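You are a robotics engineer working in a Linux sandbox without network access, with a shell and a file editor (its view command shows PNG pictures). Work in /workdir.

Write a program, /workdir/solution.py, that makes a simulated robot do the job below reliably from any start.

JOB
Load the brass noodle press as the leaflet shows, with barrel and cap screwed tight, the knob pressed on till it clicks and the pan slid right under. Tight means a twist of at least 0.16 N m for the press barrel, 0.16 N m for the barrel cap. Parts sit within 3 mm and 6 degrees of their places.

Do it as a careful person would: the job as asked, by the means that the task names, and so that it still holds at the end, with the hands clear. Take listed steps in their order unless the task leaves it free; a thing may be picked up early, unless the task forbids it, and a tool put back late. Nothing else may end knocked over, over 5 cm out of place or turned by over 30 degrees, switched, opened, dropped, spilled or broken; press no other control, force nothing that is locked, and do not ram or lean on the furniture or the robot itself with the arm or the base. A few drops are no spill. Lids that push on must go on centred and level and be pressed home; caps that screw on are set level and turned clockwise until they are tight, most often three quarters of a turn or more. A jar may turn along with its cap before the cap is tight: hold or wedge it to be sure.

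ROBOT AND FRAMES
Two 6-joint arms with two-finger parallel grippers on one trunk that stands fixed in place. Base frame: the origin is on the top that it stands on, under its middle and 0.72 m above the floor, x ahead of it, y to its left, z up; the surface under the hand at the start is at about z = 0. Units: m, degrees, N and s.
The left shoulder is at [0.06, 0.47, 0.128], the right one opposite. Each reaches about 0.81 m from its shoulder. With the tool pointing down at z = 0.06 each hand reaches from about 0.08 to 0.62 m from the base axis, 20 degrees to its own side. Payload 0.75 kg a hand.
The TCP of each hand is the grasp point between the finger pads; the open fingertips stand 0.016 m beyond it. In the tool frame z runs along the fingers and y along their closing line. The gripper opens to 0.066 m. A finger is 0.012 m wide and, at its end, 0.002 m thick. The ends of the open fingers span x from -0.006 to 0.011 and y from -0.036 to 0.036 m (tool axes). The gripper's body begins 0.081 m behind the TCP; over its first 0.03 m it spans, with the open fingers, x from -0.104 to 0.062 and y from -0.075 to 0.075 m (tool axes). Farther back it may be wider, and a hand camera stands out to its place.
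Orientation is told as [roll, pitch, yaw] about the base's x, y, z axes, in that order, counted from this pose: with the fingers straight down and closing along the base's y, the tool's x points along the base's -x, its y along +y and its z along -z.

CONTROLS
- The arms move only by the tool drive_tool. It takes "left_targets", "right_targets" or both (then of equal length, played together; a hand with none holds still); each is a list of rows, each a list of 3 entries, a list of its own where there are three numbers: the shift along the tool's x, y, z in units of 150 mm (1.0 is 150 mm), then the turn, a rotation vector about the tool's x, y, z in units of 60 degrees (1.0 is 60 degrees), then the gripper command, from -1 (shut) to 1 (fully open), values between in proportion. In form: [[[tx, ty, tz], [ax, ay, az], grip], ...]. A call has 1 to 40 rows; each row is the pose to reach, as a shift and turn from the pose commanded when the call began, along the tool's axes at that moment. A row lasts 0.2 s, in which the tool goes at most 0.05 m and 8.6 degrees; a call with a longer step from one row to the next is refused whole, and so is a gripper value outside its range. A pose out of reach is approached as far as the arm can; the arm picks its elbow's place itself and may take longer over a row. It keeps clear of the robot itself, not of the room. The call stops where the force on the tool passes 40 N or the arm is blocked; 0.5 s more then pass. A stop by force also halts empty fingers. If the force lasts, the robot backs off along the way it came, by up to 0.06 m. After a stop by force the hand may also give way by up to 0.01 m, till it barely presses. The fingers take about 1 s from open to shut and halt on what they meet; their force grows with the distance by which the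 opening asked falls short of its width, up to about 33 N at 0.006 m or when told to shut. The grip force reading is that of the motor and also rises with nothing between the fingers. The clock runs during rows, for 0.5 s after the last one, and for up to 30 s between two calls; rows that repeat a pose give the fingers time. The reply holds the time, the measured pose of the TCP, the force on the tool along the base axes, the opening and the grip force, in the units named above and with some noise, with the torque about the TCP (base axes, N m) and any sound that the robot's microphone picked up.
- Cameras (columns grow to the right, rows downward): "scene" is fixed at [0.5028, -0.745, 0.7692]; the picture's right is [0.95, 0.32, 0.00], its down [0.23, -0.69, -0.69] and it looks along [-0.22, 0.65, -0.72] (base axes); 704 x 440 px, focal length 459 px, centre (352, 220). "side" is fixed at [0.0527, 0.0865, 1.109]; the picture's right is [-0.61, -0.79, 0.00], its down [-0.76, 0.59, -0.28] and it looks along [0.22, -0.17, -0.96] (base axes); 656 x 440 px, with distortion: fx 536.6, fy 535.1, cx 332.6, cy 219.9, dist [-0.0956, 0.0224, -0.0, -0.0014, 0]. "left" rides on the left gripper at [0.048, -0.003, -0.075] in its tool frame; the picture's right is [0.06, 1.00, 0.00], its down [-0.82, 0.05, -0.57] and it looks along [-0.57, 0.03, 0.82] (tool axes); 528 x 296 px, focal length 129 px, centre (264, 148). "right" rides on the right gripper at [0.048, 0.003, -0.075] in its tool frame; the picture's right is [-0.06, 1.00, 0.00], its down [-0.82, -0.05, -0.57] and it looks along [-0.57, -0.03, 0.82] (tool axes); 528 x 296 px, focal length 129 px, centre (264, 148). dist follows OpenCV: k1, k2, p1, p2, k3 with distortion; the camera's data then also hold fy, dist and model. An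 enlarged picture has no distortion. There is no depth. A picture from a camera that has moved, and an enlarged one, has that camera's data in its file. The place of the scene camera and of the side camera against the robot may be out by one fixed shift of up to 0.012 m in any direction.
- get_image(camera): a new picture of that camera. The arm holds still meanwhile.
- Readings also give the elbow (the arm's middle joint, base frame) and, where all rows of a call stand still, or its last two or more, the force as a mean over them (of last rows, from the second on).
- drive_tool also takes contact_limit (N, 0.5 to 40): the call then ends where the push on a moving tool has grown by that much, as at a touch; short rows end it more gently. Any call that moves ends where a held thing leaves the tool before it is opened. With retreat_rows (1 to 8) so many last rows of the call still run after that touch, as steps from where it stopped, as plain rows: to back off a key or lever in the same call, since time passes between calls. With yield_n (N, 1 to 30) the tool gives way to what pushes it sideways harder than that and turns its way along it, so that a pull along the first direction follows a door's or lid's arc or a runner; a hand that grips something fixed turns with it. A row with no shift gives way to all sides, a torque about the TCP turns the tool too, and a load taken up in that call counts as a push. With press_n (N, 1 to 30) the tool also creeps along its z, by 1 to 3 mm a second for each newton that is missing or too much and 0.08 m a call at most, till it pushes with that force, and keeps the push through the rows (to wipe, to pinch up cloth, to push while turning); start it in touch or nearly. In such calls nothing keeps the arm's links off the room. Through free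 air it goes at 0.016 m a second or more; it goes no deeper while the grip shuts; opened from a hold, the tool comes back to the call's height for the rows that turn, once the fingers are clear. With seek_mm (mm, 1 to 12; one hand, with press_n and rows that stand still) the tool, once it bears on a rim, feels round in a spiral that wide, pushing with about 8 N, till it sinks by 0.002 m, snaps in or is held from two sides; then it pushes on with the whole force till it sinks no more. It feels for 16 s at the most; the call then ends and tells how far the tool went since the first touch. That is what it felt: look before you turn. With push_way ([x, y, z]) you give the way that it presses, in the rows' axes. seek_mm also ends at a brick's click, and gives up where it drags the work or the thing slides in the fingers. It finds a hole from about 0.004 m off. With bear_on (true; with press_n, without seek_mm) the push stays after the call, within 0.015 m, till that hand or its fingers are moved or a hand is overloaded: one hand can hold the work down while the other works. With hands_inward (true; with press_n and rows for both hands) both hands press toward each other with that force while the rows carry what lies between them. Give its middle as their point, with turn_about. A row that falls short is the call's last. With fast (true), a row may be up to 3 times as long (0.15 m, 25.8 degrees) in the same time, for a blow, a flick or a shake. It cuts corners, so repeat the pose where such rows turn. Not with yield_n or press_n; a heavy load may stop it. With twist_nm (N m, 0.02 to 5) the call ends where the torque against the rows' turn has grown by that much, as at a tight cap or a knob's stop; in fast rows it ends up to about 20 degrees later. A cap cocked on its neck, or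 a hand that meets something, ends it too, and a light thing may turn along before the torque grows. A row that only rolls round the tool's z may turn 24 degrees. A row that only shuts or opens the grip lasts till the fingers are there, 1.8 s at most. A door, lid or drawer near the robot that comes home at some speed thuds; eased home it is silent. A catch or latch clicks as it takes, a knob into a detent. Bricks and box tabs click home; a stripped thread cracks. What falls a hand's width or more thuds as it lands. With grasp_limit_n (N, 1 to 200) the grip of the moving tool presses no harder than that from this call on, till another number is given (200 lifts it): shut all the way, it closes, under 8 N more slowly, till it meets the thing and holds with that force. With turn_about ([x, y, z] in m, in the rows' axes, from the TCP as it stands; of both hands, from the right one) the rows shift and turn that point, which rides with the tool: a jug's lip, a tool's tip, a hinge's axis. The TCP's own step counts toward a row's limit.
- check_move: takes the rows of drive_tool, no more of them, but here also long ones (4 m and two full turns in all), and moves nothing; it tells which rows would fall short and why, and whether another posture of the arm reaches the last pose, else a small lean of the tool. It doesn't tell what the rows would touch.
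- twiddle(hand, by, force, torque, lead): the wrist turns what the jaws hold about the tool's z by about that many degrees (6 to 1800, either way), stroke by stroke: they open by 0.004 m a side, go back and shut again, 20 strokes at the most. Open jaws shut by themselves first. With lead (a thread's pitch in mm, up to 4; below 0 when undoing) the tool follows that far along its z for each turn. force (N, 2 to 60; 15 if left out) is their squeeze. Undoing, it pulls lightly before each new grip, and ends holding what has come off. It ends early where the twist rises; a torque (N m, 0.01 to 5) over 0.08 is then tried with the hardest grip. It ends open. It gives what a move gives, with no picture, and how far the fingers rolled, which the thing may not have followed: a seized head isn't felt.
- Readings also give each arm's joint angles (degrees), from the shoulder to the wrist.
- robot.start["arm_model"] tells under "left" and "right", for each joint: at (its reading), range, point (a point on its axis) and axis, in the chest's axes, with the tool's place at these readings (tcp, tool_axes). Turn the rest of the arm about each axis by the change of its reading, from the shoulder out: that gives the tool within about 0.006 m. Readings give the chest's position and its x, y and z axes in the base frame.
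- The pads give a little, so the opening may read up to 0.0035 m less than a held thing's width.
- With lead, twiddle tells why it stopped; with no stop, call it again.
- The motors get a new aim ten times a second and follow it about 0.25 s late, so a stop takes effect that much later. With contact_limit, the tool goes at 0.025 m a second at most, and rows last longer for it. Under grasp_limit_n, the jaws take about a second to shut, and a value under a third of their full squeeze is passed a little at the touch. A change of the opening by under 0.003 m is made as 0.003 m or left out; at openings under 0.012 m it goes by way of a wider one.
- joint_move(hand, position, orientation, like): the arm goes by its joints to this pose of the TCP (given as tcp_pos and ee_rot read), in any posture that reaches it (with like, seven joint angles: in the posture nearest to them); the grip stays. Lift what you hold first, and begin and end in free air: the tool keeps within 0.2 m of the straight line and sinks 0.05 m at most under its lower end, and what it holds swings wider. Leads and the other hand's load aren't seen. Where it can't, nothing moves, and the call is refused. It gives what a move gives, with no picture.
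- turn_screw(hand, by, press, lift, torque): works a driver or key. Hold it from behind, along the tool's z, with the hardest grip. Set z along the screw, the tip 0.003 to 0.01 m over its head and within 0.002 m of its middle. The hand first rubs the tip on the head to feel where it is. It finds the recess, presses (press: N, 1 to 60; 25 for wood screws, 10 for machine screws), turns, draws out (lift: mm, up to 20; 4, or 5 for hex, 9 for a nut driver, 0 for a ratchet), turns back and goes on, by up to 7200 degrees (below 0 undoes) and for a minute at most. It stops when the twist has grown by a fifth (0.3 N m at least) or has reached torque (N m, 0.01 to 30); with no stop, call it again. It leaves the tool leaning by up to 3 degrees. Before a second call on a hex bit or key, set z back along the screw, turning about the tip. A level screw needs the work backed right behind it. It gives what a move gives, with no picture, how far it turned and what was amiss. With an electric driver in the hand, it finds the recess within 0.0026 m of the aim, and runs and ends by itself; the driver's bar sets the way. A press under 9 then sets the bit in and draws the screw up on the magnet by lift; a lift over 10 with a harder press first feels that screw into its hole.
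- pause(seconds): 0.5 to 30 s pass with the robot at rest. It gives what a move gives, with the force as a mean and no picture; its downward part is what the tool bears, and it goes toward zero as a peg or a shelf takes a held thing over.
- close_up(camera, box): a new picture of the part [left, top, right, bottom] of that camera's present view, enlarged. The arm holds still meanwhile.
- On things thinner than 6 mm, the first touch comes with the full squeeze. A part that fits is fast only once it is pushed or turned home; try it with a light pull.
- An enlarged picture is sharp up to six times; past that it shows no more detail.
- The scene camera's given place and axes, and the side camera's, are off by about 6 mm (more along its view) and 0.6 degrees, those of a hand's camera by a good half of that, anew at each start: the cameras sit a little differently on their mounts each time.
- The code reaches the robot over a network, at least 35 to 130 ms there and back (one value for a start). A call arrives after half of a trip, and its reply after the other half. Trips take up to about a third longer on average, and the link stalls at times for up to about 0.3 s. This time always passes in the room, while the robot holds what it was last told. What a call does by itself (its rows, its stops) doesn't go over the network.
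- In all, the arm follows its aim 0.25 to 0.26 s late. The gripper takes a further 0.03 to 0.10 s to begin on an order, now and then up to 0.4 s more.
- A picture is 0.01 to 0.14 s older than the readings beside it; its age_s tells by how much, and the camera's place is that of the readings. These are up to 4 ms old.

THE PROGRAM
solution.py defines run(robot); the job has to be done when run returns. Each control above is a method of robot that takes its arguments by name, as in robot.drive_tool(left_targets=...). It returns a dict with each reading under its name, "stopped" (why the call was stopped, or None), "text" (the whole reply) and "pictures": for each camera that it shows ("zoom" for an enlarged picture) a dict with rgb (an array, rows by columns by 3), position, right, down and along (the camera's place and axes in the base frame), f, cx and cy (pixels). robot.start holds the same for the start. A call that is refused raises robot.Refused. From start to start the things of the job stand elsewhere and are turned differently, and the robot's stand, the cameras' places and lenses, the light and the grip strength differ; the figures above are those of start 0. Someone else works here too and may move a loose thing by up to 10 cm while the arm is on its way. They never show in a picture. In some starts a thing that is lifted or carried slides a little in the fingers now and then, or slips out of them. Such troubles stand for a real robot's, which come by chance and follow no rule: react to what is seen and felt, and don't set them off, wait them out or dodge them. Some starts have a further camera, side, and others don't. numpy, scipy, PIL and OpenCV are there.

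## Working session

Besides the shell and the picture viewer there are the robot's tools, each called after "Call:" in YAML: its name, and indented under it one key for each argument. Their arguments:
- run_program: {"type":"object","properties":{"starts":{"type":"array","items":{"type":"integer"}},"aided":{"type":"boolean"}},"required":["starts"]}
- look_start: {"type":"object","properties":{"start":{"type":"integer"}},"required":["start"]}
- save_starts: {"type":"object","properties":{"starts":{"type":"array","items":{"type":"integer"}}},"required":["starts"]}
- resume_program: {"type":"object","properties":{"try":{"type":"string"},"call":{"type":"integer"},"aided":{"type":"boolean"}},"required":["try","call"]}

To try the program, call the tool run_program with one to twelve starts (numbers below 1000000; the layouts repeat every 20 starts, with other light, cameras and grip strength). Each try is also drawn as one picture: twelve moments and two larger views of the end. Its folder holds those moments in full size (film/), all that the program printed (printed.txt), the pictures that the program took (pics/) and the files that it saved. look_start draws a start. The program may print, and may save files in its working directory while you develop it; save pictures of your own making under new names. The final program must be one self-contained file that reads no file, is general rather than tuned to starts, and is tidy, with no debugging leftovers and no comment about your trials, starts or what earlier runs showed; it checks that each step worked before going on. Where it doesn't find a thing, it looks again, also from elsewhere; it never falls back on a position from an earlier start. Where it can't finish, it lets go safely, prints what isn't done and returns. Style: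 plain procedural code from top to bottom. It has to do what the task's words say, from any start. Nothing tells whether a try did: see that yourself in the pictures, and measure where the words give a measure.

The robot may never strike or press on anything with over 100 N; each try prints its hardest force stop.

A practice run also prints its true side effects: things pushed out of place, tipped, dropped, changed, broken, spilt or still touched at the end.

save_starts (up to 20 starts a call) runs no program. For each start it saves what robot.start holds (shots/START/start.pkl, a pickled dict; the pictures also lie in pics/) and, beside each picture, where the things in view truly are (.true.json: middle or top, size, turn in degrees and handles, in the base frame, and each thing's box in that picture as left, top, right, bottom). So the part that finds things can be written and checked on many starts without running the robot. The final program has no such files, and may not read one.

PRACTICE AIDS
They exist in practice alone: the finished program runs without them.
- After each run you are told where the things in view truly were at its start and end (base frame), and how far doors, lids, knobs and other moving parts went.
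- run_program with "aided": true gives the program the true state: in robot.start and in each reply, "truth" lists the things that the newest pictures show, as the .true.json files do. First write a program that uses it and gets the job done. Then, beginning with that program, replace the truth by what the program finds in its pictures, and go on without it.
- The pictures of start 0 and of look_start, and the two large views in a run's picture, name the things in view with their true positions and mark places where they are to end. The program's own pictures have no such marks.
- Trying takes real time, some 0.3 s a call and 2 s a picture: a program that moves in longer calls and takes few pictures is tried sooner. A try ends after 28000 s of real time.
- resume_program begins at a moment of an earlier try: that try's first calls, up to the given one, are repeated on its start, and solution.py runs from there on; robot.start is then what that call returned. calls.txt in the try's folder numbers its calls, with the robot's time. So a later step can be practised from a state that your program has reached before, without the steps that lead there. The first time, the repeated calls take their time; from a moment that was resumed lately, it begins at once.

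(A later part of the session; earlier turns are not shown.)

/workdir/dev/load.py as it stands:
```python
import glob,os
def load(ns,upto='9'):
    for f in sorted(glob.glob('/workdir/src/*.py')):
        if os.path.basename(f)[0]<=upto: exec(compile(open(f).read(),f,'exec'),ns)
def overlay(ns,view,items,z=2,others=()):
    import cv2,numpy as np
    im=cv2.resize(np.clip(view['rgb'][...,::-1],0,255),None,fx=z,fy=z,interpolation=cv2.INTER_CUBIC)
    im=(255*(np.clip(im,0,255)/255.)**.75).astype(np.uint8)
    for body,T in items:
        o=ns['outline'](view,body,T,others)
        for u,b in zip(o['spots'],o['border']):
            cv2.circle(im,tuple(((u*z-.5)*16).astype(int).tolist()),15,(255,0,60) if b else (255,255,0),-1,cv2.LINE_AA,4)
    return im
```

```bash
cd /workdir && cat dev/hooks.py dev/dbg.py dev/whole.py dev/drop.py dev/t38.py dev/capdata.py
```

```text
# ================= development hooks (not part of the final program)
import traceback as _tb, os as _os, pickle as _pickle, sys as _sys, time as _time, copy as _copy
_sys.path.insert(0, '/workdir/dev')
from load import overlay as _overlay
np.set_printoptions(precision=2, suppress=True, linewidth=200)
_state = dict(calls=0, clock=0.0, n=0, truth={}, views=[])

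class _Robot:
    def __init__(self, robot): self._r = robot; self.start = robot.start; self.Refused = robot.Refused; _note(robot.start)
    def __getattr__(self, name):
        f = getattr(self._r, name)
        def g(**k):
            _state['calls'] += 1
            try: r = f(**k)
            except self.Refused as e:
                _state['calls'] -= 1; say('  REFUSED', name, str(k)[:300], [s.name for s in _tb.extract_stack(limit=9)]); raise
            _note(r)
            if r.get('stopped') or (name in ('drive_tool', 'joint_move') and _odd(r)):
                say('  <%s> %s' % (name, _short(r)))
            return r
        return g
def _odd(r):
    return [l for l in r['text'].split('\n') if l.strip() and not l.startswith(('left_', 'right_', 'chest', 'clock', 'truth', 'left joints allow', 'right joints allow', 'stops so far'))]
def _short(r):
    return ' | '.join(_odd(r))[:500] + (' STOPPED' if r.get('stopped') else '') + ' keys=%s' % [k for k in r if not k.startswith(('left', 'right', 'chest', 'clock', 'truth', 'text', 'pictures', 'stop'))]
def _note(r):
    _state['clock'] = r.get('clock', _state['clock'])
    for t in r.get('truth') or []: _state['truth'][t['name']] = t
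def say(*a):
    with open('log.txt', 'a') as f: print('[%d %.0fs]' % (_state['calls'], _state['clock']), *a, file=f)
def snap(view, items, tag, others=()):
    _state['n'] += 1
    im = _overlay(globals(), view, items, 2 if view['size'][0] < 600 else 1.5, others)
    cv2.imwrite('ov_%03d_%s.jpg' % (_state['n'], tag.replace(' ', '_')), im, [cv2.IMWRITE_JPEG_QUALITY, 88])
def slim(view):
    return dict(view, rgb=view['rgb'].astype(np.float16), maps={})
def checkpoint(world, tag):
    w = dict(world, robot=None, arms={h: dict(a, robot=None) for h, a in world['arms'].items()})
    start = {k: v for k, v in world['robot'].start.items()}
    _pickle.dump((w, _state['calls'], start), open('ck_%s.pkl' % tag.replace(' ', '_'), 'wb')); say('checkpoint', tag)
def restore(robot, path):
    w, _state['calls'], robot.start = _pickle.load(open(path, 'rb'))
    w['robot'] = robot; w['fitted'] = set(w['fitted']); w.setdefault('overviews', 1); w.setdefault('shunned', []); w.setdefault('tried', []); w.setdefault('last_grip', [])
    for a in w['arms'].values(): a['robot'] = robot; a.setdefault('force', np.zeros(3))
    return w
_fit=fit
_tag=[None]
def fit(views,body,pose,spread,reach,others=(),pivot=None):
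    f=_fit(views,body,pose,spread,reach,others,pivot)
    if _tag[0]:
        name=[n for n in SHAPES if SHAPES[n] is body]
        name=name[0] if name else 'work'
        m=np.zeros(3) if name in SHAPES else apply(inv(pose),pivot[:3,3]) if pivot is not None else RING
        say(' fit',name,'%.2f n%d'%(f['score'],f['count']),'moved',(apply(f['pose'],m)-apply(pose,m))*1000,to_vector(f['pose']@inv(pose))[3:]/DEG,'sd',np.sqrt(np.diag(np.linalg.inv(f['known'])))*np.r_[[1000]*3,[1/DEG]*3])
        if _tag[0]>1:
            for v in views: snap(v,[(body,f['pose'])],name,others)
    return f
_steer=steer
def steer(arm,move,point):
    r=_steer(arm,move,point)
    if _tag[0] and _goal[0] is not None:
        g=_goal[0]; say('   steer',np.array(move)*1000,'->',(apply(true_tool(arm),point)-apply(g,point))*1000,'rot',to_vector(true_tool(arm)@inv(g))[3:]/DEG,'Fz %.0f'%r[arm['hand']+'_ft_force'][2])
    return r
_creep=creep; _goal=[None]
def creep(arm,goal,point,*a,**k):
    _goal[0]=goal if _verbose[0] else None; n=_state['calls']; m0=(apply(true_tool(arm),point)-apply(goal,point))*1000
    r=_creep(arm,goal,point,*a,**k)
    say('  creep',m0,'->',(apply(true_tool(arm),point)-apply(goal,point))*1000,'rot',to_vector(true_tool(arm)@inv(goal))[3:]/DEG,'in',_state['calls']-n,'elbow %.0f'%(true_joints(arm)[2]/DEG))
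    return r
_verbose=[0]
_plan=plan
def plan(world,name,poses):
    t=_time.process_time(); arm,kind,rest=_plan(world,name,poses)
    say('PLAN',name,arm['hand'],kind,TILTS[kind%len(TILTS)]/DEG,None if rest is None else (rest[:3,3],lean_of(rest)/DEG),'%.1fs'%(_time.process_time()-t))
    return arm,kind,rest
_drive=drive
def drive(arm,commands,**k):
    r=_drive(arm,commands,**k)
    if _verbose[0]>1 and arm['held']:
        P=inv(_world[0]['things']['stand'])@true_tool(arm)@arm['held'][1]
        say('   at',P[:3,3]*1000,to_vector(P)[3:]/DEG,r[arm['hand']+'_ft_force'])
    return r
_world=[None]

_gc=guess_command
def guess_command(arm):
    st=[s.name for s in _tb.extract_stack(limit=9)][:-1]
    if arm['command'] is not None and 'reset_command' not in st: say('  RESYNC',arm['hand'],(arm['command']-arm['read']-lead(arm,arm['read'],0))/DEG,arm['force'],'at',true_tool(arm)[:3,3]*1000,st)
    _gc(arm)

_rwr=right_way_round
def right_way_round(views,name,pose):
    r=_rwr(views,name,pose)
    if name in HOLES: say('ENDS',name,'lean %.0f'%(lean_of(pose)/DEG),['%.2f'%max(holes_seen(v,name,e) for v in views) for e in (pose,end_for_end(name,pose))],'FLIP' if r is not pose else '')
    return r
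# ---- whole-run harness
import builtins as _bi, collections as _col, traceback as _tb
_NAMES={"die cup":"die cup","dough":"pandan dough","barrel":"press barrel","piston":"piston","cap":"barrel cap","knob":"push knob","pan":"catch pan"}
_ring=_col.deque(maxlen=10)
_fit2=fit
def fit(views,body,pose,spread,reach,others=(),pivot=None):
    f=_fit2(views,body,pose,spread,reach,others,pivot)
    name=[n for n in SHAPES if SHAPES[n] is body]
    _ring.append((views[:3],body,f['pose'],others,'%d_%s_%02d'%(_state['calls'],name[0] if name else 'work',100*f['score'])))
    return f
def _dump():
    for views,body,pose,others,tag in list(_ring):
        if 'work' in tag and len(views)==1 and len(body['faces'])>600 and _ring[-1][4]!=tag and not tag.startswith(str(_state['calls']-2)): continue
        for v in views: snap(v,[(body,pose)],tag,others)
    _ring.clear()
def print(*a,**k):
    _bi.print(*a,**k)
    if 'file' not in k:
        say('PRINT',*a)
        if 'loaded' not in str(a): _dump()
def _truth(name):
    t=_state['truth'].get(_NAMES[name]); return t and (t['centre'],t.get('tilt'),t.get('yaw'))
_fit_part=fit_part
def fit_part(world,name,actions):
    if name in world['fitted']: return
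    _world[0]=world; _tag[0]=_TAG
    say('=====',name,'cpu %.0f'%_time.process_time())
    _fit_part(world,name,actions)
    say('DONE',name,'truth',_truth(name)); checkpoint(world,name)
_inspect=inspect
def inspect(world,arm,name,guesses):
    r=_inspect(world,arm,name,guesses); say('INSPECT',name,r,place_at_press(world,name)*1000,'%.1f'%(lean_of(world['things'][name])/DEG),'truth',_truth(name)); return r
_grasp=grasp
def grasp(world,arm,name):
    P=world['things'][name]; m=middle_of(name) if name!='pan' else [-0.024,0,0.02]
    try: _grasp(world,arm,name)
    finally: say('GRASP',name,arm['hand'],'opening %.1f'%(arm['opening']*1000),'est',(inv(world['things']['stand'])@P@shift(*m))[:3,3]*1000,'truth',_truth(name),'tilt %.0f'%(lean_of(true_tool(arm)@DOWN)/DEG))
_roll=roll; _tw=[]
def roll(arm,angle):
    t=_roll(arm,angle)
    if arm['asked']==0: _tw.append((angle,t))
    elif _tw: say('  stroke %.0f deg, twist max %.2f last'%(sum(a for a,_ in _tw)/DEG,max(t for _,t in _tw)),np.array([t for _,t in _tw[-5:]])); _tw.clear()
    return t
_push=push
def push(arm,joints,force):
    r=_push(arm,joints,force); say('  push',force,'read',r[arm['hand']+'_ft_force'],r.get('heard'),'z %.1f'%(true_tool(arm)[2,3]*1000)); return r
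_survey=survey; _gb=get_bearings; _nw=new_world
def survey(world,names,**k):
    if _RESUME and len(names)>5: return
    _tag[0]=0; _survey(world,names,**k); _tag[0]=_TAG
    say('SURVEY',{n:(np.round(apply(world['things'][n],middle_of(n))*1000).tolist(),round(lean_of(world['things'][n])/DEG)) if n in world['things'] else None for n in names},'stand',world['things']['stand'][:2,3]*1000)
    if len(names)>5: checkpoint(world,'survey')
def get_bearings(world):
    if not _RESUME: _gb(world); checkpoint(world,'bearings')
def new_world(robot):
    return restore(robot,_RESUME) if _RESUME else _nw(robot)
_RESUME=None; _TAG=1
_run=run
def run(robot):
    try: _run(_Robot(robot))
    except Exception:
        say(_tb.format_exc()); _dump(); raise
    say('END cpu %.0f'%_time.process_time())
_vow=views_of_work; _last_views=[None]
def views_of_work(world,arm,*a,**k):
    v=_vow(world,arm,*a,**k); _last_views[0]=v; return v
_aim=aim
def aim(world,arm,pose):
    r=_aim(world,arm,pose); name=arm['held'][0]; S=world['things']['stand']
    P=inv(S)@_last_views[0][0]['error']@true_tool(arm)@arm['held'][1]
    t=_state['truth'].get(_NAMES[name]); ax=np.array([round((S[0,3]-0.03)/0.05)*0.05+0.03,round(S[1,3]/0.05)*0.05,0])
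    m=middle_of(name) if name!='pan' else [-0.024,0,0.02]
    c=np.array(t['centre'])-ax if t else np.zeros(3)
    say('AIM',name,'views',len(_last_views[0]),'est',apply(P,m)*1000,'%.1f'%(lean_of(P)/DEG),'true',c*1000,t and t.get('tilt'),'rod',(np.array(_state['truth']['piston']['centre'])-ax)*1000 if name in('knob','cap') else '')
    return r
_sr=sight_rod
def sight_rod(world,arm):
    _sr(world,arm); say('ROD tip',(inv(world['things']['stand'])@rod_tip(world))[:3,3]*1000,'lean %.1f'%(lean_of(world['things']['piston'])/DEG),'truth',_truth('piston'))
_watch=watch
def watch(world,arm):
    _watch(world,arm); o=other_arm(world,arm); say('WATCH',o['hand'],'parked' if is_parked(o) else 'tilt %.0f'%(lean_of(true_tool(o)@DOWN)/DEG),(inv(world['things']['stand'])@true_tool(o))[:3,3]*1000)
# practice only: lets each part fall once, part way through its first carry
_dropped=set(); _DROP=["die cup","dough","barrel","piston","cap","knob","pan"]; _share=[0.35]
_follow=follow
def follow(arm,path,stride=0.04,free=True,**k):
    st=[s.name for s in _tb.extract_stack(limit=4)]
    if arm['held'] and arm['held'][0] in _DROP and arm['held'][0] not in _dropped and 'carry' in st:
        name=arm['held'][0]; _dropped.add(name)
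        a=true_joints(arm); pts=[]
        for b in path: pts+=steps_between(arm,a,b,0.02); a=b
        _follow(arm,pts[:max(1,int(len(pts)*_share[0]))],stride,free)
        say('DROP',name,'from',(true_tool(arm)@arm['held'][1])[:3,3]*1000)
        set_grip(arm,arm['opening']+0.008); set_grip(arm,0)
    return _follow(arm,path,stride,free,**k)
_take=take
def take(world,arm,name,kind):
    say('TAKE',name,'est',apply(world['things'][name],middle_of(name))*1000,'lean %.0f'%(lean_of(world['things'][name])/DEG),'truth',_truth(name))
    return _take(world,arm,name,kind)
from replay import *
D=pickle.load(open('capdata.pkl','rb'))
def ringed(view,pose,r0,r1,q=50):
    eye=apply(inv(pose),view['pose'][:3,3]); z=0.0164*(eye[Z]>0)
    radii=np.arange(r0,r1+0.01,0.5)*MM
    pts=np.stack(np.broadcast_arrays(np.cos(SPINS)[:,None]*radii,np.sin(SPINS)[:,None]*radii,z),-1)
    light=sample(np.log(view['rgb']+20),project(view,apply(pose,pts)))
    step=norm(light[:,3:]-light[:,:-3]).max(1)
    return np.percentile(step,q)
for o in sorted(D,key=lambda o:(o['down'],o['held'])):
    v=dict(o['view'],rgb=o['view']['rgb'].astype(np.float32)); P=o['pose']
    eye=apply(inv(P),v['pose'][:3,3])-middle_of('cap')
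    print(o['tag'].ljust(20),'DOWN' if o['down'] else 'up  ','held' if o['held'] else '    ','ang %.0f'%(np.arccos(abs(unit(eye)[Z]))/DEG),'px/mm %.1f'%(v['f']/norm(eye)/1000),np.array([ringed(v,P,a,b,q) for a,b,q in [(17,23,50),(17,24,50),(12,23,50),(12,23,30),(12,23,70),(12,22,70)]]),o['log'][9:])
from data2 import *
import re
def pics_of(d):
    fs=sorted(glob.glob(d+'/pics/*_zoom.png'),key=lambda f:int(os.path.basename(f).split('_')[0]))
    calls=[int(l.split()[0]) for l in open(d+'/calls.txt') if 'close_up' in l]
    return dict(zip(calls[-len(fs):],fs))
def hand_view(w,f,hand):
    p=load_pic(f); arm=w['arms'][hand]
    tool=tool_at(arm,joints_for(arm,told_pose(p)@inv(arm['camera']))+arm['offsets'])
    return dict(view_of(p,tool@arm['camera']@arm['mount'],arm['cast'],[(fingers(OPEN),tool)]),tool=tool)
OUT=[]
def add(d,ck,truelean):
    w,_,start=pickle.load(open(ck,'rb')); P=pics_of(d); hand=None; est=w['things'].get('cap'); held=False
    for l in open(d+'/log.txt'):
        m=re.match(r'\[(\d+) \d+s\] (.*)',l)
        if not m: continue
        c,t=int(m[1]),m[2]
        if t.startswith('PLAN cap'): hand=t.split()[2]; held=False
        if t.startswith('TAKE cap'):
            mid=apply(w['things']['stand'],np.array(t.split('[')[1].split(']')[0].split(),float)/1000); est=at_rest('cap',mid,0)
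        if t.startswith('GRASP cap'): held=True
        if t.startswith('AIM cap') or 'PRINT' in t: hand=None
        if t.startswith('ENDS cap') and hand and c in P and est is not None:
            lean=int(t.split()[3])
            if 10<lean<170: continue
            v=hand_view(w,P[c],hand); body=SHAPES['cap']
            if held:
                v['covers']=[(fingers(0.055),v['tool'])]
                g=shift(*apply(v['tool'],PAD))@shift(0,0,-0.012); 
                if lean>90: g=end_for_end('cap',g)
                f=fit([v],body,g,[0.003]*3+[0.04]*3,0.004)
            else:
                g=slide(v,body,est,0.02,open_part(v,[]))[0]
                if lean>90: g=end_for_end('cap',g)
                f=fit([v],body,g,[0.02,0.02,0.001,0.008,0.008,0.15],0.01)
            if f['score']>0.4: OUT.append(dict(tag='%s %d'%(d[14:],c),view=dict(v,rgb=v['rgb'].astype(np.float16),maps={},covers=[]),pose=f['pose'],held=held,down=truelean,score=f['score'],log=t))
add('/workdir/runs/076_start166','/workdir/runs/075_start166/ck_piston.pkl',True)
for ck in sorted(glob.glob('/workdir/runs/0[5-7]*/ck_piston.pkl')):
    d=os.path.dirname(ck)
    if '075_start166' not in d and os.path.exists(d+'/ck_survey.pkl'): add(d,ck,False)
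pickle.dump(OUT,open('capdata.pkl','wb')); print(len(OUT),sum(o['down'] for o in OUT),sum(o['held'] for o in OUT))
```

```bash
cd /workdir && ls runs | tail -20 && grep -E "TAKE|PLAN|GRASP|ENDS|PRINT|INSPECT|SURVEY|creep" runs/076_start166/log.txt | cut -c1-220 | head -120
```

```text
068_start241
069_start181
070_start1
071_start1
072_start221
073_start241
074_start201
075_start163
075_start166
075_start168
075_start170
075_start172
075_start175
075_start177
075_start179
075_start261
075_start281
075_start301
075_start321
076_start166
[525 600s] PLAN cap right 22 22.5 None 1.1s
[525 600s] TAKE cap est [ 58.64 -91.16   8.2 ] lean 0 truth ([0.389, -0.093, 0.017], 158, -33.0)
[527 606s] ENDS cap lean 0 ['0.03', '0.52'] FLIP
[528 612s] PLAN cap right 1 -135.0 (array([ 0.21, -0.18,  0.03]), np.float64(90.0)) 34.1s
[528 612s] TAKE cap est [ 55.4  -87.     8.75] lean 180 truth ([0.389, -0.093, 0.017], 158, -33.0)
[530 647s] ENDS cap lean 158 ['0.66', '0.02'] 
[531 653s] PLAN cap right 1 -135.0 (array([ 0.21, -0.18,  0.03]), np.float64(90.0)) 29.9s
[531 653s] TAKE cap est [ 60.32 -91.85  19.84] lean 158 truth ([0.389, -0.093, 0.017], 158, -33.0)
[533 688s] ENDS cap lean 158 ['0.57', '0.05'] 
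[540 694s]   creep [-0.13 -0.09 12.01] -> [-0.46 -0.1   0.14] rot [ 0.19 -0.92  2.59] in 5 elbow 73
[546 698s]   creep [-1.31  0.09 26.77] -> [-0.9  -0.19  0.27] rot [ 0.31 -1.11  3.51] in 5 elbow 73
[551 702s]   creep [-1.28 -0.23  8.51] -> [-0.01 -0.5  -0.95] rot [ 0.4  -1.8   2.69] in 4 elbow 73
[552 704s] GRASP cap right opening 55.2 est [ 59.99 -92.55  20.25] truth ([0.389, -0.093, 0.017], 158, -33.0) tilt 59
[554 707s] ENDS cap lean 158 ['0.00', '-0.00'] 
[556 713s] ENDS cap lean 91 ['0.00', '-0.03'] 
[562 720s]   creep [ 0.28 -3.89 13.57] -> [0.7  0.54 4.96] rot [ 0.95 -0.03  0.05] in 5 elbow 133
[565 729s] PLAN cap right 25 45.0 None 0.9s
[565 729s] TAKE cap est [-118.51 -177.98   27.86] lean 90 truth ([0.216, -0.183, 0.028], 96, -61.0)
[567 734s] PRINT Setback: the cap is not where it was.
[592 765s] SURVEY {'cap': ([258.0, -186.0, 9.0], 0)} stand [341.58  -3.07]
[592 765s] PLAN cap right 22 22.5 None 1.0s
[592 765s] TAKE cap est [ -81.23 -183.57    8.92] lean 0 truth ([0.216, -0.183, 0.028], 96, -61.0)
[594 779s] ENDS cap lean 0 ['0.08', '0.25'] FLIP
[595 783s] PLAN cap left 1 -135.0 (array([0.11, 0.22, 0.03]), np.float64(90.0)) 31.2s
[595 783s] TAKE cap est [ -80.73 -183.97    9.49] lean 180 truth ([0.216, -0.183, 0.028], 96, -61.0)
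[597 818s] ENDS cap lean 180 ['0.41', '-0.03'] 
[603 825s]   creep [ 2.32  1.16 18.11] -> [-0.56  0.79 -0.87] rot [0.36 0.95 1.47] in 4 elbow 61
[609 829s]   creep [-0.54  0.43 15.8 ] -> [ 0.07  0.83 -2.38] rot [0.77 0.89 2.23] in 5 elbow 62
[614 832s]   creep [0.06 0.8  5.59] -> [-0.52  0.36 -1.77] rot [0.79 0.82 1.42] in 4 elbow 62
[615 834s] GRASP cap left opening 54.8 est [ -76.59 -184.19    7.27] truth ([0.251, -0.184, 0.009], 180, -17.0) tilt 45
[617 836s] ENDS cap lean 180 ['0.00', '-0.01'] 
[619 843s] ENDS cap lean 90 ['0.00', '0.07'] 
[624 848s]   creep [ 0.17  0.68 13.77] -> [0.5  0.12 5.94] rot [ 0.44 -0.14 -0.22] in 4 elbow 139
[627 858s] PLAN cap left 25 45.0 None 0.8s
[627 858s] TAKE cap est [-224.05  220.18   27.88] lean 90 truth ([0.142, 0.235, 0.009], 180, -78.0)
[629 862s] PRINT Setback: the cap is not where it was.
[654 888s] SURVEY {'cap': ([157.0, 234.0, 8.0], 180)} stand [341.58  -3.07]
[654 888s] PLAN cap left 37 135.0 (array([0.07, 0.15, 0.03]), np.float64(90.0)) 36.0s
[654 888s] TAKE cap est [-187.92  234.21    7.86] lean 180 truth ([0.142, 0.235, 0.009], 180, -78.0)
[656 923s] ENDS cap lean 180 ['0.58', '-0.03'] 
[662 931s]   creep [-2.08  0.85 15.62] -> [ 0.47  0.21 -0.21] rot [-0.36 -0.65 -0.93] in 4 elbow 106
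[667 934s]   creep [ 1.11 -0.17 16.42] -> [ 0.05 -0.46 -0.22] rot [-0.31 -0.27  0.45] in 4 elbow 107
[672 938s]   creep [ 0.03 -0.27  8.24] -> [-0.36 -0.31  0.6 ] rot [-0.5  -0.32 -0.48] in 4 elbow 107
[673 939s] GRASP cap left opening 54.8 est [-188.91  232.02    8.22] truth ([0.142, 0.235, 0.009], 180, -78.0) tilt 45
[675 941s] ENDS cap lean 176 ['0.68', '0.12'] 
[677 946s] ENDS cap lean 90 ['0.57', '0.25'] 
[684 953s]   creep [ 0.82  2.67 13.16] -> [ 0.94 -2.02  4.13] rot [-0.78 -0.71 -0.45] in 6 elbow 145
[687 962s] PLAN cap left 25 45.0 None 0.8s
[687 962s] TAKE cap est [-262.51  137.5    28.01] lean 89 truth ([0.08, 0.121, 0.009], 180, -70.0)
[689 967s] PRINT Setback: the cap is not where it was.
[714 996s] SURVEY {'cap': ([93.0, 120.0, 8.0], 0)} stand [341.58  -3.07]
[714 996s] PLAN cap right 22 22.5 None 1.2s
[714 996s] TAKE cap est [-250.5   120.16    8.2 ] lean 0 truth ([0.08, 0.121, 0.009], 180, -70.0)
[716 1007s] ENDS cap lean 0 ['0.09', '0.25'] FLIP
[717 1013s] PLAN cap right 1 -135.0 (array([ 0.21, -0.18,  0.03]), np.float64(90.0)) 36.6s
[717 1013s] TAKE cap est [-247.63  122.51    8.1 ] lean 180 truth ([0.08, 0.121, 0.009], 180, -70.0)
[719 1049s] ENDS cap lean 180 ['0.32', '0.06'] 
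[725 1054s]   creep [-0.68 -2.83 17.99] -> [ 0.3  -1.76 -1.78] rot [0.09 0.03 0.16] in 4 elbow 86
[731 1058s]   creep [ 0.28 -0.26 15.4 ] -> [-0.2  -0.39  0.38] rot [ 0.05  0.35 -0.22] in 5 elbow 87
[736 1062s]   creep [-0.2  -0.61  7.77] -> [ 0.25  0.46 -0.23] rot [ 0.27  0.03 -1.33] in 4 elbow 87
[737 1064s] GRASP cap right opening 54.8 est [-247.56  122.18    6.95] truth ([0.081, 0.121, 0.009], 180, -70.0) tilt 45
[739 1066s] ENDS cap lean 180 ['0.00', '0.03'] 
[741 1070s] ENDS cap lean 93 ['0.01', '0.11'] 
[747 1076s]   creep [ 0.19 -2.37 15.24] -> [0.16 1.92 6.5 ] rot [ 0.42 -0.49  0.46] in 5 elbow 135
[750 1086s] PLAN cap right 25 45.0 None 0.9s
[750 1086s] TAKE cap est [-119.08 -176.6    27.93] lean 90 truth ([0.252, -0.175, 0.009], 180, -21.0)
[752 1090s] PRINT Setback: the cap is not where it was.
[777 1123s] SURVEY {'cap': ([260.0, -177.0, 9.0], 0)} stand [341.58  -3.07]
[777 1123s] PLAN cap right 22 22.5 None 1.3s
[777 1123s] TAKE cap est [ -79.27 -174.82    8.98] lean 0 truth ([0.252, -0.175, 0.009], 180, -21.0)
[779 1136s] ENDS cap lean 0 ['0.02', '0.16'] FLIP
[780 1139s] PLAN cap left 1 -135.0 (array([0.17, 0.16, 0.03]), np.float64(90.0)) 36.3s
[780 1139s] TAKE cap est [ -78.41 -175.37    9.85] lean 180 truth ([0.252, -0.175, 0.009], 180, -21.0)
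[782 1175s] ENDS cap lean 180 ['0.37', '-0.02'] 
[788 1180s]   creep [-0.31  2.21 17.61] -> [0.02 0.12 0.01] rot [-0.53  0.43  1.73] in 4 elbow 65
[793 1183s]   creep [ 0.   -0.57 16.58] -> [-0.89  0.55 -1.55] rot [0.08 0.71 1.36] in 4 elbow 65
[796 1185s]   creep [-0.83  0.55  6.41] -> [-0.75  0.85  0.4 ] rot [ 0.76  0.96 -0.7 ] in 2 elbow 65
[797 1187s] GRASP cap left opening 55.0 est [ -74.88 -174.84    7.42] truth ([0.253, -0.175, 0.009], 180, -21.0) tilt 45
[799 1189s] ENDS cap lean 179 ['0.00', '-0.01'] 
[801 1195s] ENDS cap lean 91 ['0.00', '-0.02'] 
[808 1202s]   creep [ 0.32  0.88 14.35] -> [ 0.74 -0.39  3.89] rot [0.06 0.01 0.11] in 6 elbow 128
[811 1212s] PLAN cap left 25 45.0 None 1.0s
[811 1212s] TAKE cap est [-163.01  160.52   27.86] lean 90 truth ([0.169, 0.162, 0.028], 90, -89.0)
[813 1217s] PRINT Setback: the cap is not where it was.
[838 1243s] SURVEY {'cap': ([209.0, 166.0, 9.0], 0)} stand [341.58  -3.07]
[838 1243s] PLAN cap left 22 22.5 None 1.0s
[838 1243s] TAKE cap est [-135.13  167.52    8.83] lean 0 truth ([0.169, 0.162, 0.028], 90, -89.0)
[840 1253s] ENDS cap lean 0 ['-0.03', '0.27'] FLIP
[841 1257s] PLAN cap left 38 142.5 (array([0.13, 0.22, 0.03]), np.float64(90.0)) 34.3s
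[841 1257s] TAKE cap est [-135.32  167.79    9.54] lean 180 truth ([0.169, 0.162, 0.028], 90, -89.0)
[843 1290s] ENDS cap lean 179 ['0.55', '0.02'] 
[849 1297s]   creep [ 0.05 -0.2  16.67] -> [ 0.26 -0.15 -0.81] rot [-0.11 -0.39 -0.5 ] in 4 elbow 88
[854 1300s]   creep [ 0.18  0.16 15.81] -> [-0.81  0.68 -0.03] rot [ 0.24 -0.45 -0.34] in 4 elbow 89
[859 1304s]   creep [-0.91  0.53  7.91] -> [-0.05 -0.9   0.5 ] rot [-0.26 -0.76 -0.84] in 4 elbow 89
[860 1305s] GRASP cap left opening 55.4 est [-134.53  166.78    8.64] truth ([0.196, 0.169, 0.009], 180, -124.0) tilt 38
[862 1307s] ENDS cap lean 178 ['0.79', '0.29'] 
[864 1312s] ENDS cap lean 89 ['0.62', '0.31'] 
[871 1319s]   creep [-0.47  1.65 14.33] -> [-0.29 -0.36  3.53] rot [-0.34 -0.01 -0.25] in 6 elbow 123
[874 1328s] PLAN cap left 25 45.0 None 0.8s
[874 1328s] TAKE cap est [-224.83  219.72   27.86] lean 90 truth ([0.108, 0.222, 0.027], 90, 92.0)
[876 1335s] PRINT Setback: the cap is not where it was.
[901 1367s] SURVEY {'cap': ([90.0, 223.0, 9.0], 0)} stand [341.58  -3.07]
[901 1367s] PLAN cap left 22 22.5 None 0.8s
[901 1367s] TAKE cap est [-254.32  222.43    8.5 ] lean 0 truth ([0.108, 0.222, 0.027], 90, 92.0)
[903 1377s] ENDS cap lean 0 ['0.13', '0.14'] 
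[909 1382s]   creep [-0.56 -0.34 12.61] -> [0.02 0.58 0.34] rot [0.37 0.15 0.77] in 4 elbow 142
[914 1386s]   creep [ 0.23  0.64 16.55] -> [ 0.31 -0.19  0.06] rot [0.14 0.42 0.8 ] in 4 elbow 143
[919 1389s]   creep [ 0.16 -0.32  8.15] -> [-0.18  0.3  -0.41] rot [0.13 0.2  0.33] in 4 elbow 144
[920 1391s] GRASP cap left opening 55.2 est [-255.83  220.02   10.14] truth ([0.077, 0.223, 0.009], 180, 126.0) tilt 22
[922 1393s] ENDS cap lean 0 ['0.05', '-0.04'] 
[930 1405s]   creep [-0.22  0.37  5.22] -> [-0.52  0.79  0.18] rot [0.29 0.13 0.12] in 1 elbow 55
[944 1415s]   creep [-0.64  1.77 18.22] -> [ 0.44  0.04 -0.32] rot [ 0.42  0.63 -0.03] in 10 elbow 59
[955 1422s]   creep [ 0.09 -0.28  5.86] -> [ 0.18  0.15 -0.58] rot [0.23 0.13 0.09] in 2 elbow 65
[966 1431s]   creep [ 0.24 -0.12 10.79] -> [0.49 0.12 7.  ] rot [-1.3  -0.92  0.13] in 7 elbow 68
[977 1441s]   creep [-0.21  0.11  4.  ] -> [-0.03 -0.35  0.64] rot [0.22 0.14 0.02] in 1 elbow 65
[990 1451s]   creep [-0.06 -0.31 11.4 ] -> [-0.03 -0.25  6.46] rot [-1.47 -1.27  0.05] in 9 elbow 69
[1002 1461s]   creep [-0.39  0.33  6.17] -> [-0.17 -0.21  0.5 ] rot [-0.09  0.    0.03] in 2 elbow 67
[1014 1470s]   creep [-0.39 -0.21 11.87] -> [ 0.23 -0.11  7.35] rot [-1.19 -2.07  0.14] in 8 elbow 70
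[1027 1480s]   creep [0.39 0.74 3.61] -> [-0.    0.07 -0.55] rot [-0.13 -0.28  0.22] in 3 elbow 70
[1038 1488s]   creep [-0.37 -0.43 10.93] -> [-0.41 -0.72  7.13] rot [-1.22 -1.16 -0.27] in 7 elbow 71
```

```bash
cd /workdir && grep -E "TAKE|PLAN|GRASP|ENDS|PRINT|INSPECT|SURVEY|creep" runs/076_start166/log.txt | cut -c1-220 | sed -n '120,200p'; cd dev && python3 t38.py | cut -c1-150 | tail -45
```

```text
[1038 1488s]   creep [-0.37 -0.43 10.93] -> [-0.41 -0.72  7.13] rot [-1.22 -1.16 -0.27] in 7 elbow 71
[1043 1492s] PRINT Setback: the cap does not go into its place.
[1053 1511s] ENDS cap lean 2 ['0.09', '-0.07'] 
[1060 1518s]   creep [ 0.43  1.77 14.89] -> [ 0.25 -1.85  5.76] rot [-0.78  0.05  0.07] in 6 elbow 108
[1083 1548s] SURVEY {'cap': ([160.0, 0.0, 8.0], 0)} stand [341.58  -3.07]
[1083 1548s] PLAN cap right 22 22.5 None 1.4s
[1083 1548s] TAKE cap est [-181.78    0.95    8.24] lean 0 truth ([0.148, 0.0, 0.009], 180, 66.0)
[1085 1562s] ENDS cap lean 0 ['0.11', '0.24'] 
[1090 1566s]   creep [ 1.04 -3.55 11.18] -> [-0.04  0.67  0.3 ] rot [ 0.49  0.06 -1.64] in 3 elbow 105
[1095 1570s]   creep [ 0.16  1.31 16.83] -> [ 0.34 -0.22 -0.35] rot [-0.06  0.23 -1.83] in 4 elbow 106
[1100 1573s]   creep [ 0.29 -0.5   7.21] -> [-0.16 -0.37 -0.66] rot [ 0.22  0.15 -1.97] in 4 elbow 106
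[1101 1575s] GRASP cap right opening 55.0 est [-180.3     0.79    9.03] truth ([0.149, 0.0, 0.009], 180, 67.0) tilt 23
[1103 1577s] ENDS cap lean 0 ['0.13', '0.08'] 
[1112 1590s]   creep [-0.88  0.44  3.94] -> [-0.35  0.56 -0.57] rot [-0.34  0.04 -0.09] in 2 elbow 58
[1125 1600s]   creep [-0.19 -0.29 17.24] -> [ 0.12 -0.32 -1.64] rot [-0.25 -0.19  0.08] in 9 elbow 63
[1136 1607s]   creep [-0.26 -0.51  5.33] -> [ 0.21 -0.3   0.54] rot [ 0.14 -0.03 -0.18] in 2 elbow 68
[1148 1616s]   creep [-0.35 -0.12 11.65] -> [0.23 0.57 7.  ] rot [ 1.98 -1.1   0.1 ] in 8 elbow 71
[1160 1624s]   creep [-1.36  0.7   4.15] -> [-0.14  0.04 -0.98] rot [-0.21 -0.14  0.22] in 2 elbow 70
[1171 1633s]   creep [-0.38  0.25 10.63] -> [0.17 0.36 7.26] rot [ 1.27 -1.25 -0.07] in 7 elbow 73
[1183 1642s]   creep [-0.65 -0.27  4.34] -> [-1.08 -0.69 -1.67] rot [-0.16 -0.04 -0.28] in 2 elbow 70
[1194 1650s]   creep [-1.   -0.48  9.71] -> [0.01 0.67 7.44] rot [ 1.71 -1.21  0.19] in 7 elbow 72
[1206 1660s]   creep [-0.17 -0.21  4.82] -> [-0.76  0.36  0.35] rot [ 0.04 -0.06 -0.15] in 2 elbow 72
[1218 1669s]   creep [-0.59  0.6  11.69] -> [-0.24  0.38  7.75] rot [ 1.34 -0.68  0.24] in 8 elbow 74
[1223 1673s] PRINT Setback: the cap does not go into its place.
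[1223 1673s] PRINT Stopping: the cap could not be fitted. Not fitted: cap, knob, pan
[1233 1692s] ENDS cap lean 1 ['0.09', '-0.03'] 
[1240 1699s]   creep [ 1.14 -1.33 14.9 ] -> [0.34 1.71 5.64] rot [ 0.45  0.35 -0.01] in 6 elbow 108
075_start163 479     up        ang 15 px/mm 1.3 [0.08 0.08 0.09 0.08 0.1  0.1 ] lean 0 ['0.81', '0.15'] 
075_start168 426     up        ang 17 px/mm 1.4 [0.08 0.08 0.09 0.08 0.1  0.1 ] lean 0 ['0.69', '0.05'] 
075_start170 419     up        ang 37 px/mm 1.4 [0.09 0.09 0.09 0.08 0.12 0.09] lean 0 ['0.75', '-0.05'] 
075_start172 476     up        ang 31 px/mm 1.6 [0.05 0.06 0.06 0.05 0.07 0.07] lean 0 ['0.61', '-0.10'] 
075_start175 458     up        ang 31 px/mm 1.2 [0.06 0.08 0.07 0.06 0.08 0.08] lean 0 ['0.78', '-0.08'] 
075_start177 430     up        ang 31 px/mm 1.5 [0.06 0.06 0.07 0.06 0.07 0.07] lean 0 ['0.52', '-0.17'] 
075_start179 416     up        ang 33 px/mm 1.3 [0.07 0.08 0.07 0.06 0.08 0.08] lean 0 ['0.81', '-0.14'] 
075_start261 462     up        ang 18 px/mm 1.6 [0.12 0.12 0.13 0.12 0.14 0.14] lean 0 ['0.71', '0.06'] 
075_start281 427     up        ang 16 px/mm 1.5 [0.07 0.07 0.08 0.08 0.09 0.09] lean 0 ['0.74', '0.06'] 
075_start301 430     up        ang 16 px/mm 1.7 [0.05 0.05 0.06 0.05 0.07 0.07] lean 0 ['0.74', '0.05'] 
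075_start163 499     up   held ang 25 px/mm 2.6 [0.13 0.15 0.16 0.12 0.18 0.18] lean 0 ['0.69', '-0.05'] 
075_start168 474     up   held ang 33 px/mm 2.6 [0.08 0.1  0.09 0.08 0.11 0.09] lean 1 ['0.64', '-0.07'] 
075_start170 440     up   held ang 57 px/mm 3.2 [0.1  0.15 0.1  0.09 0.14 0.1 ] lean 0 ['0.48', '-0.03'] 
075_start172 494     up   held ang 48 px/mm 3.4 [0.06 0.08 0.08 0.07 0.1  0.09] lean 1 ['0.61', '0.07'] 
075_start175 477     up   held ang 48 px/mm 2.6 [0.08 0.1  0.1  0.09 0.11 0.11] lean 0 ['0.63', '0.00'] 
075_start177 449     up   held ang 49 px/mm 3.4 [0.08 0.08 0.1  0.09 0.13 0.13] lean 0 ['0.67', '0.02'] 
075_start179 435     up   held ang 50 px/mm 2.9 [0.09 0.11 0.09 0.08 0.1  0.1 ] lean 0 ['0.49', '0.02'] 
075_start261 480     up   held ang 35 px/mm 3.4 [0.13 0.13 0.14 0.12 0.15 0.15] lean 0 ['0.74', '-0.11'] 
075_start281 446     up   held ang 33 px/mm 3.0 [0.09 0.09 0.1  0.09 0.11 0.11] lean 0 ['0.70', '-0.16'] 
075_start301 449     up   held ang 35 px/mm 3.3 [0.05 0.06 0.06 0.06 0.08 0.08] lean 0 ['0.75', '-0.11'] 
076_start166 527     DOWN      ang 32 px/mm 1.2 [0.73 0.83 1.43 0.71 1.56 1.44] lean 0 ['0.03', '0.52'] FLIP
076_start166 594     DOWN      ang 31 px/mm 1.5 [0.48 0.73 0.73 0.28 0.83 0.57] lean 0 ['0.08', '0.25'] FLIP
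076_start166 597     DOWN      ang 52 px/mm 1.3 [0.36 0.53 0.43 0.32 0.58 0.44] lean 180 ['0.41', '-0.03'] 
076_start166 656     DOWN      ang 46 px/mm 1.5 [0.34 0.44 0.55 0.46 0.62 0.6 ] lean 180 ['0.58', '-0.03'] 
076_start166 716     DOWN      ang 31 px/mm 1.5 [0.54 0.65 0.68 0.26 0.8  0.6 ] lean 0 ['0.09', '0.25'] FLIP
076_start166 719     DOWN      ang 52 px/mm 1.4 [0.44 0.46 0.46 0.23 0.64 0.38] lean 180 ['0.32', '0.06'] 
076_start166 779     DOWN      ang 32 px/mm 1.4 [0.39 0.41 0.57 0.32 0.67 0.6 ] lean 0 ['0.02', '0.16'] FLIP
076_start166 782     DOWN      ang 52 px/mm 1.3 [0.34 0.5  0.42 0.28 0.59 0.48] lean 180 ['0.37', '-0.02'] 
076_start166 840     DOWN      ang 32 px/mm 1.5 [0.5  0.52 0.58 0.5  0.73 0.71] lean 0 ['-0.03', '0.27'] FLIP
076_start166 843     DOWN      ang 46 px/mm 1.3 [0.29 0.35 0.48 0.19 0.56 0.48] lean 179 ['0.55', '0.02'] 
076_start166 903     DOWN      ang 32 px/mm 1.4 [0.28 0.37 0.68 0.27 0.79 0.79] lean 0 ['0.13', '0.14'] 
076_start166 1085    DOWN      ang 31 px/mm 1.4 [0.44 0.59 0.62 0.26 0.81 0.61] lean 0 ['0.11', '0.24'] 
076_start166 617     DOWN held ang 72 px/mm 4.1 [0.7  0.96 0.7  0.52 1.   0.68] lean 180 ['0.00', '-0.01'] 
076_start166 675     DOWN held ang 11 px/mm 2.6 [0.34 0.75 0.35 0.31 0.47 0.33] lean 176 ['0.68', '0.12'] 
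076_start166 739     DOWN held ang 71 px/mm 3.6 [0.37 0.53 0.37 0.19 0.53 0.46] lean 180 ['0.00', '0.03'] 
076_start166 799     DOWN held ang 71 px/mm 3.4 [0.69 0.87 0.69 0.48 0.86 0.68] lean 179 ['0.00', '-0.01'] 
076_start166 862     DOWN held ang 8 px/mm 2.5 [0.53 0.85 0.53 0.43 0.72 0.5 ] lean 178 ['0.79', '0.29'] 
076_start166 922     DOWN held ang 50 px/mm 3.2 [0.54 0.73 0.62 0.48 0.78 0.77] lean 0 ['0.05', '-0.04'] 
076_start166 1103    DOWN held ang 50 px/mm 3.0 [0.44 0.53 0.57 0.24 0.69 0.67] lean 0 ['0.13', '0.08'] 
```

```bash
cd /workdir && grep -h -B1 "INSPECT cap" runs/075_*/log.txt | grep -v "^--" | cut -c1-160; cat dev/replay.py | head -40; cat dev/data2.py | head -30
```

```text
[555 630s] ENDS cap lean 1 ['0.28', '0.18'] 
[555 630s] INSPECT cap True [  0.13   0.09 167.42] 0.8 truth ([0.33, 0.1, 0.175], 0, -79.0)
[528 546s] ENDS cap lean 0 ['0.35', '0.10'] 
[528 546s] INSPECT cap True [  0.08   0.02 167.16] 0.3 truth ([0.28, -0.05, 0.175], 0, -43.0)
[494 547s] ENDS cap lean 0 ['0.40', '0.03'] 
[494 547s] INSPECT cap True [ -0.38  -0.46 167.56] 0.4 truth ([0.33, 0.0, 0.175], 0, 11.0)
[549 569s] ENDS cap lean 0 ['0.31', '0.12'] 
[549 569s] INSPECT cap True [  0.44  -0.07 167.02] 0.2 truth ([0.33, 0.0, 0.175], 0, 100.0)
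[530 536s] ENDS cap lean 0 ['0.32', '0.15'] 
[530 536s] INSPECT cap True [  0.17   0.35 167.63] 0.3 truth ([0.38, -0.05, 0.175], 0, -100.0)
[501 515s] ENDS cap lean 1 ['0.33', '0.08'] 
[501 515s] INSPECT cap True [  0.24   0.13 167.73] 0.6 truth ([0.38, -0.05, 0.175], 0, -156.0)
[493 532s] ENDS cap lean 1 ['0.42', '0.12'] 
[493 532s] INSPECT cap True [ -0.07  -0.01 167.49] 0.6 truth ([0.33, 0.0, 0.175], 0, 101.0)
[534 603s] ENDS cap lean 0 ['0.36', '0.11'] 
[534 603s] INSPECT cap True [  0.15   0.46 167.41] 0.2 truth ([0.18, -0.05, 0.175], 0, 154.0)
[498 520s] ENDS cap lean 0 ['0.40', '0.04'] 
[498 520s] INSPECT cap True [  0.24   0.31 167.43] 0.3 truth ([0.18, -0.05, 0.175], 0, 151.0)
[505 542s] ENDS cap lean 0 ['0.41', '0.04'] 
[505 542s] INSPECT cap True [  0.09   0.46 167.47] 0.2 truth ([0.18, -0.05, 0.175], 0, 163.0)
# rebuilds the views of one overview from the pictures of a run
import sys,glob,os,json,pickle
sys.path.insert(0,'/workdir/dev')
from load import load,overlay
load(globals())
from PIL import Image
np.set_printoptions(precision=2,suppress=True,linewidth=200)
def pics(run,a,b):
    d='/workdir/runs/'+run
    fs=sorted(glob.glob(d+'/pics/*_zoom.png'),key=lambda f:int(os.path.basename(f).split('_')[0]))
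    calls=[int(l.split()[0]) for l in open(d+'/calls.txt') if 'close_up' in l]
    return [dict(json.load(open(f[:-3]+'json')),rgb=np.array(Image.open(f).convert('RGB'))) for c,f in zip(calls,fs) if a<=c<=b]
def world_of(ck):
    w,_,start=pickle.load(open(ck,'rb'))
    for a in w['arms'].values(): a['read']=joints_for(a,parking(a))-a['offsets']; a['opening']=OPEN; a['held']=None
    return w
def views_of(w,P):
    V=[]; n=3*len(w['cameras'])
    for k,p in enumerate(P):
        for a in w['arms'].values(): a['read']=joints_for(a,parking(a))-a['offsets']
        if k<n:
            pose,c=list(w['cameras'].values())[k//3]; V.append(view_of(p,pose,c,robot_covers(w)))
        else:
            arm=w['arms']['left' if p['position'][1]>0 else 'right']
            arm['read']=joints_for(arm,told_pose(p)@inv(arm['camera'])); tool=true_tool(arm)
            V.append(view_of(p,tool@arm['camera']@arm['mount'],arm['cast'],robot_covers(w,arm)+[(fingers(OPEN),tool)]))
    return V
from data import *
import os,cv2
def pictures_of(d):
    fs=sorted(glob.glob(d+'/pics/*_zoom.png'),key=lambda f:int(os.path.basename(f).split('_')[0]))
    calls=[int(l.split()[0]) for l in open(d+'/calls.txt') if 'close_up' in l]
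    return dict(zip(calls,fs))
def load_pic(f):
    p=json.load(open(f[:-4]+'.json')); p['rgb']=cv2.imread(f)[...,::-1].copy(); return p
def view_from(w,start,f):
    p=load_pic(f)
    for c in w['cameras']:
        if norm(np.array(p['position'])-start['pictures'][c]['position'])<0.001:
            return dict(view_of(p,w['cameras'][c][0],w['cameras'][c][1],robot_covers(w)),tag=c)
    best=None
    for h,arm in w['arms'].items():
        tool=told_pose(p)@inv(arm['camera']); read=joints_for(arm,tool)
        cost=-slack(arm,read+arm['offsets']).clip(max=0)*10+norm(tool[:3,3]-arm['shoulder'])
        if best is None or cost<best[0]: best=cost,arm,read
    _,arm,read=best
    tool=tool_at(arm,read+arm['offsets'])
    return dict(view_of(p,tool@arm['camera']@arm['mount'],arm['cast'],robot_covers(w,arm)+[(fingers(OPEN),tool)]),tag=arm['hand'],file=f)
def layout_truth(s):
    truth={}
    for f in glob.glob(f'/workdir/shots/{s%20}/pics/*.true.json'):
        for t in json.load(open(f))['things']: truth.setdefault(t['name'],t)
    T={n:true_pose(n,truth[t]) for n,t in NAMES.items() if t in truth}
    return T
STANDS={0:(.38,.05),1:(.18,-.05),2:(.33,0),3:(.33,.1),4:(.38,-.05),5:(.33,0),6:(.33,0),7:(.33,-.05),8:(.28,-.05),9:(.33,-.05),10:(.33,0),11:(.33,-.05),12:(.33,0),13:(.38,-.05),14:(.38,-.05),15:(.38,-.05),16:(.33,.1),17:(.38,-.05),18:(.33,0),19:(.33,0)}
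def run_data(d,steps=1):
    d='/workdir/runs/'+d; s=int(d.split('start')[1])
```

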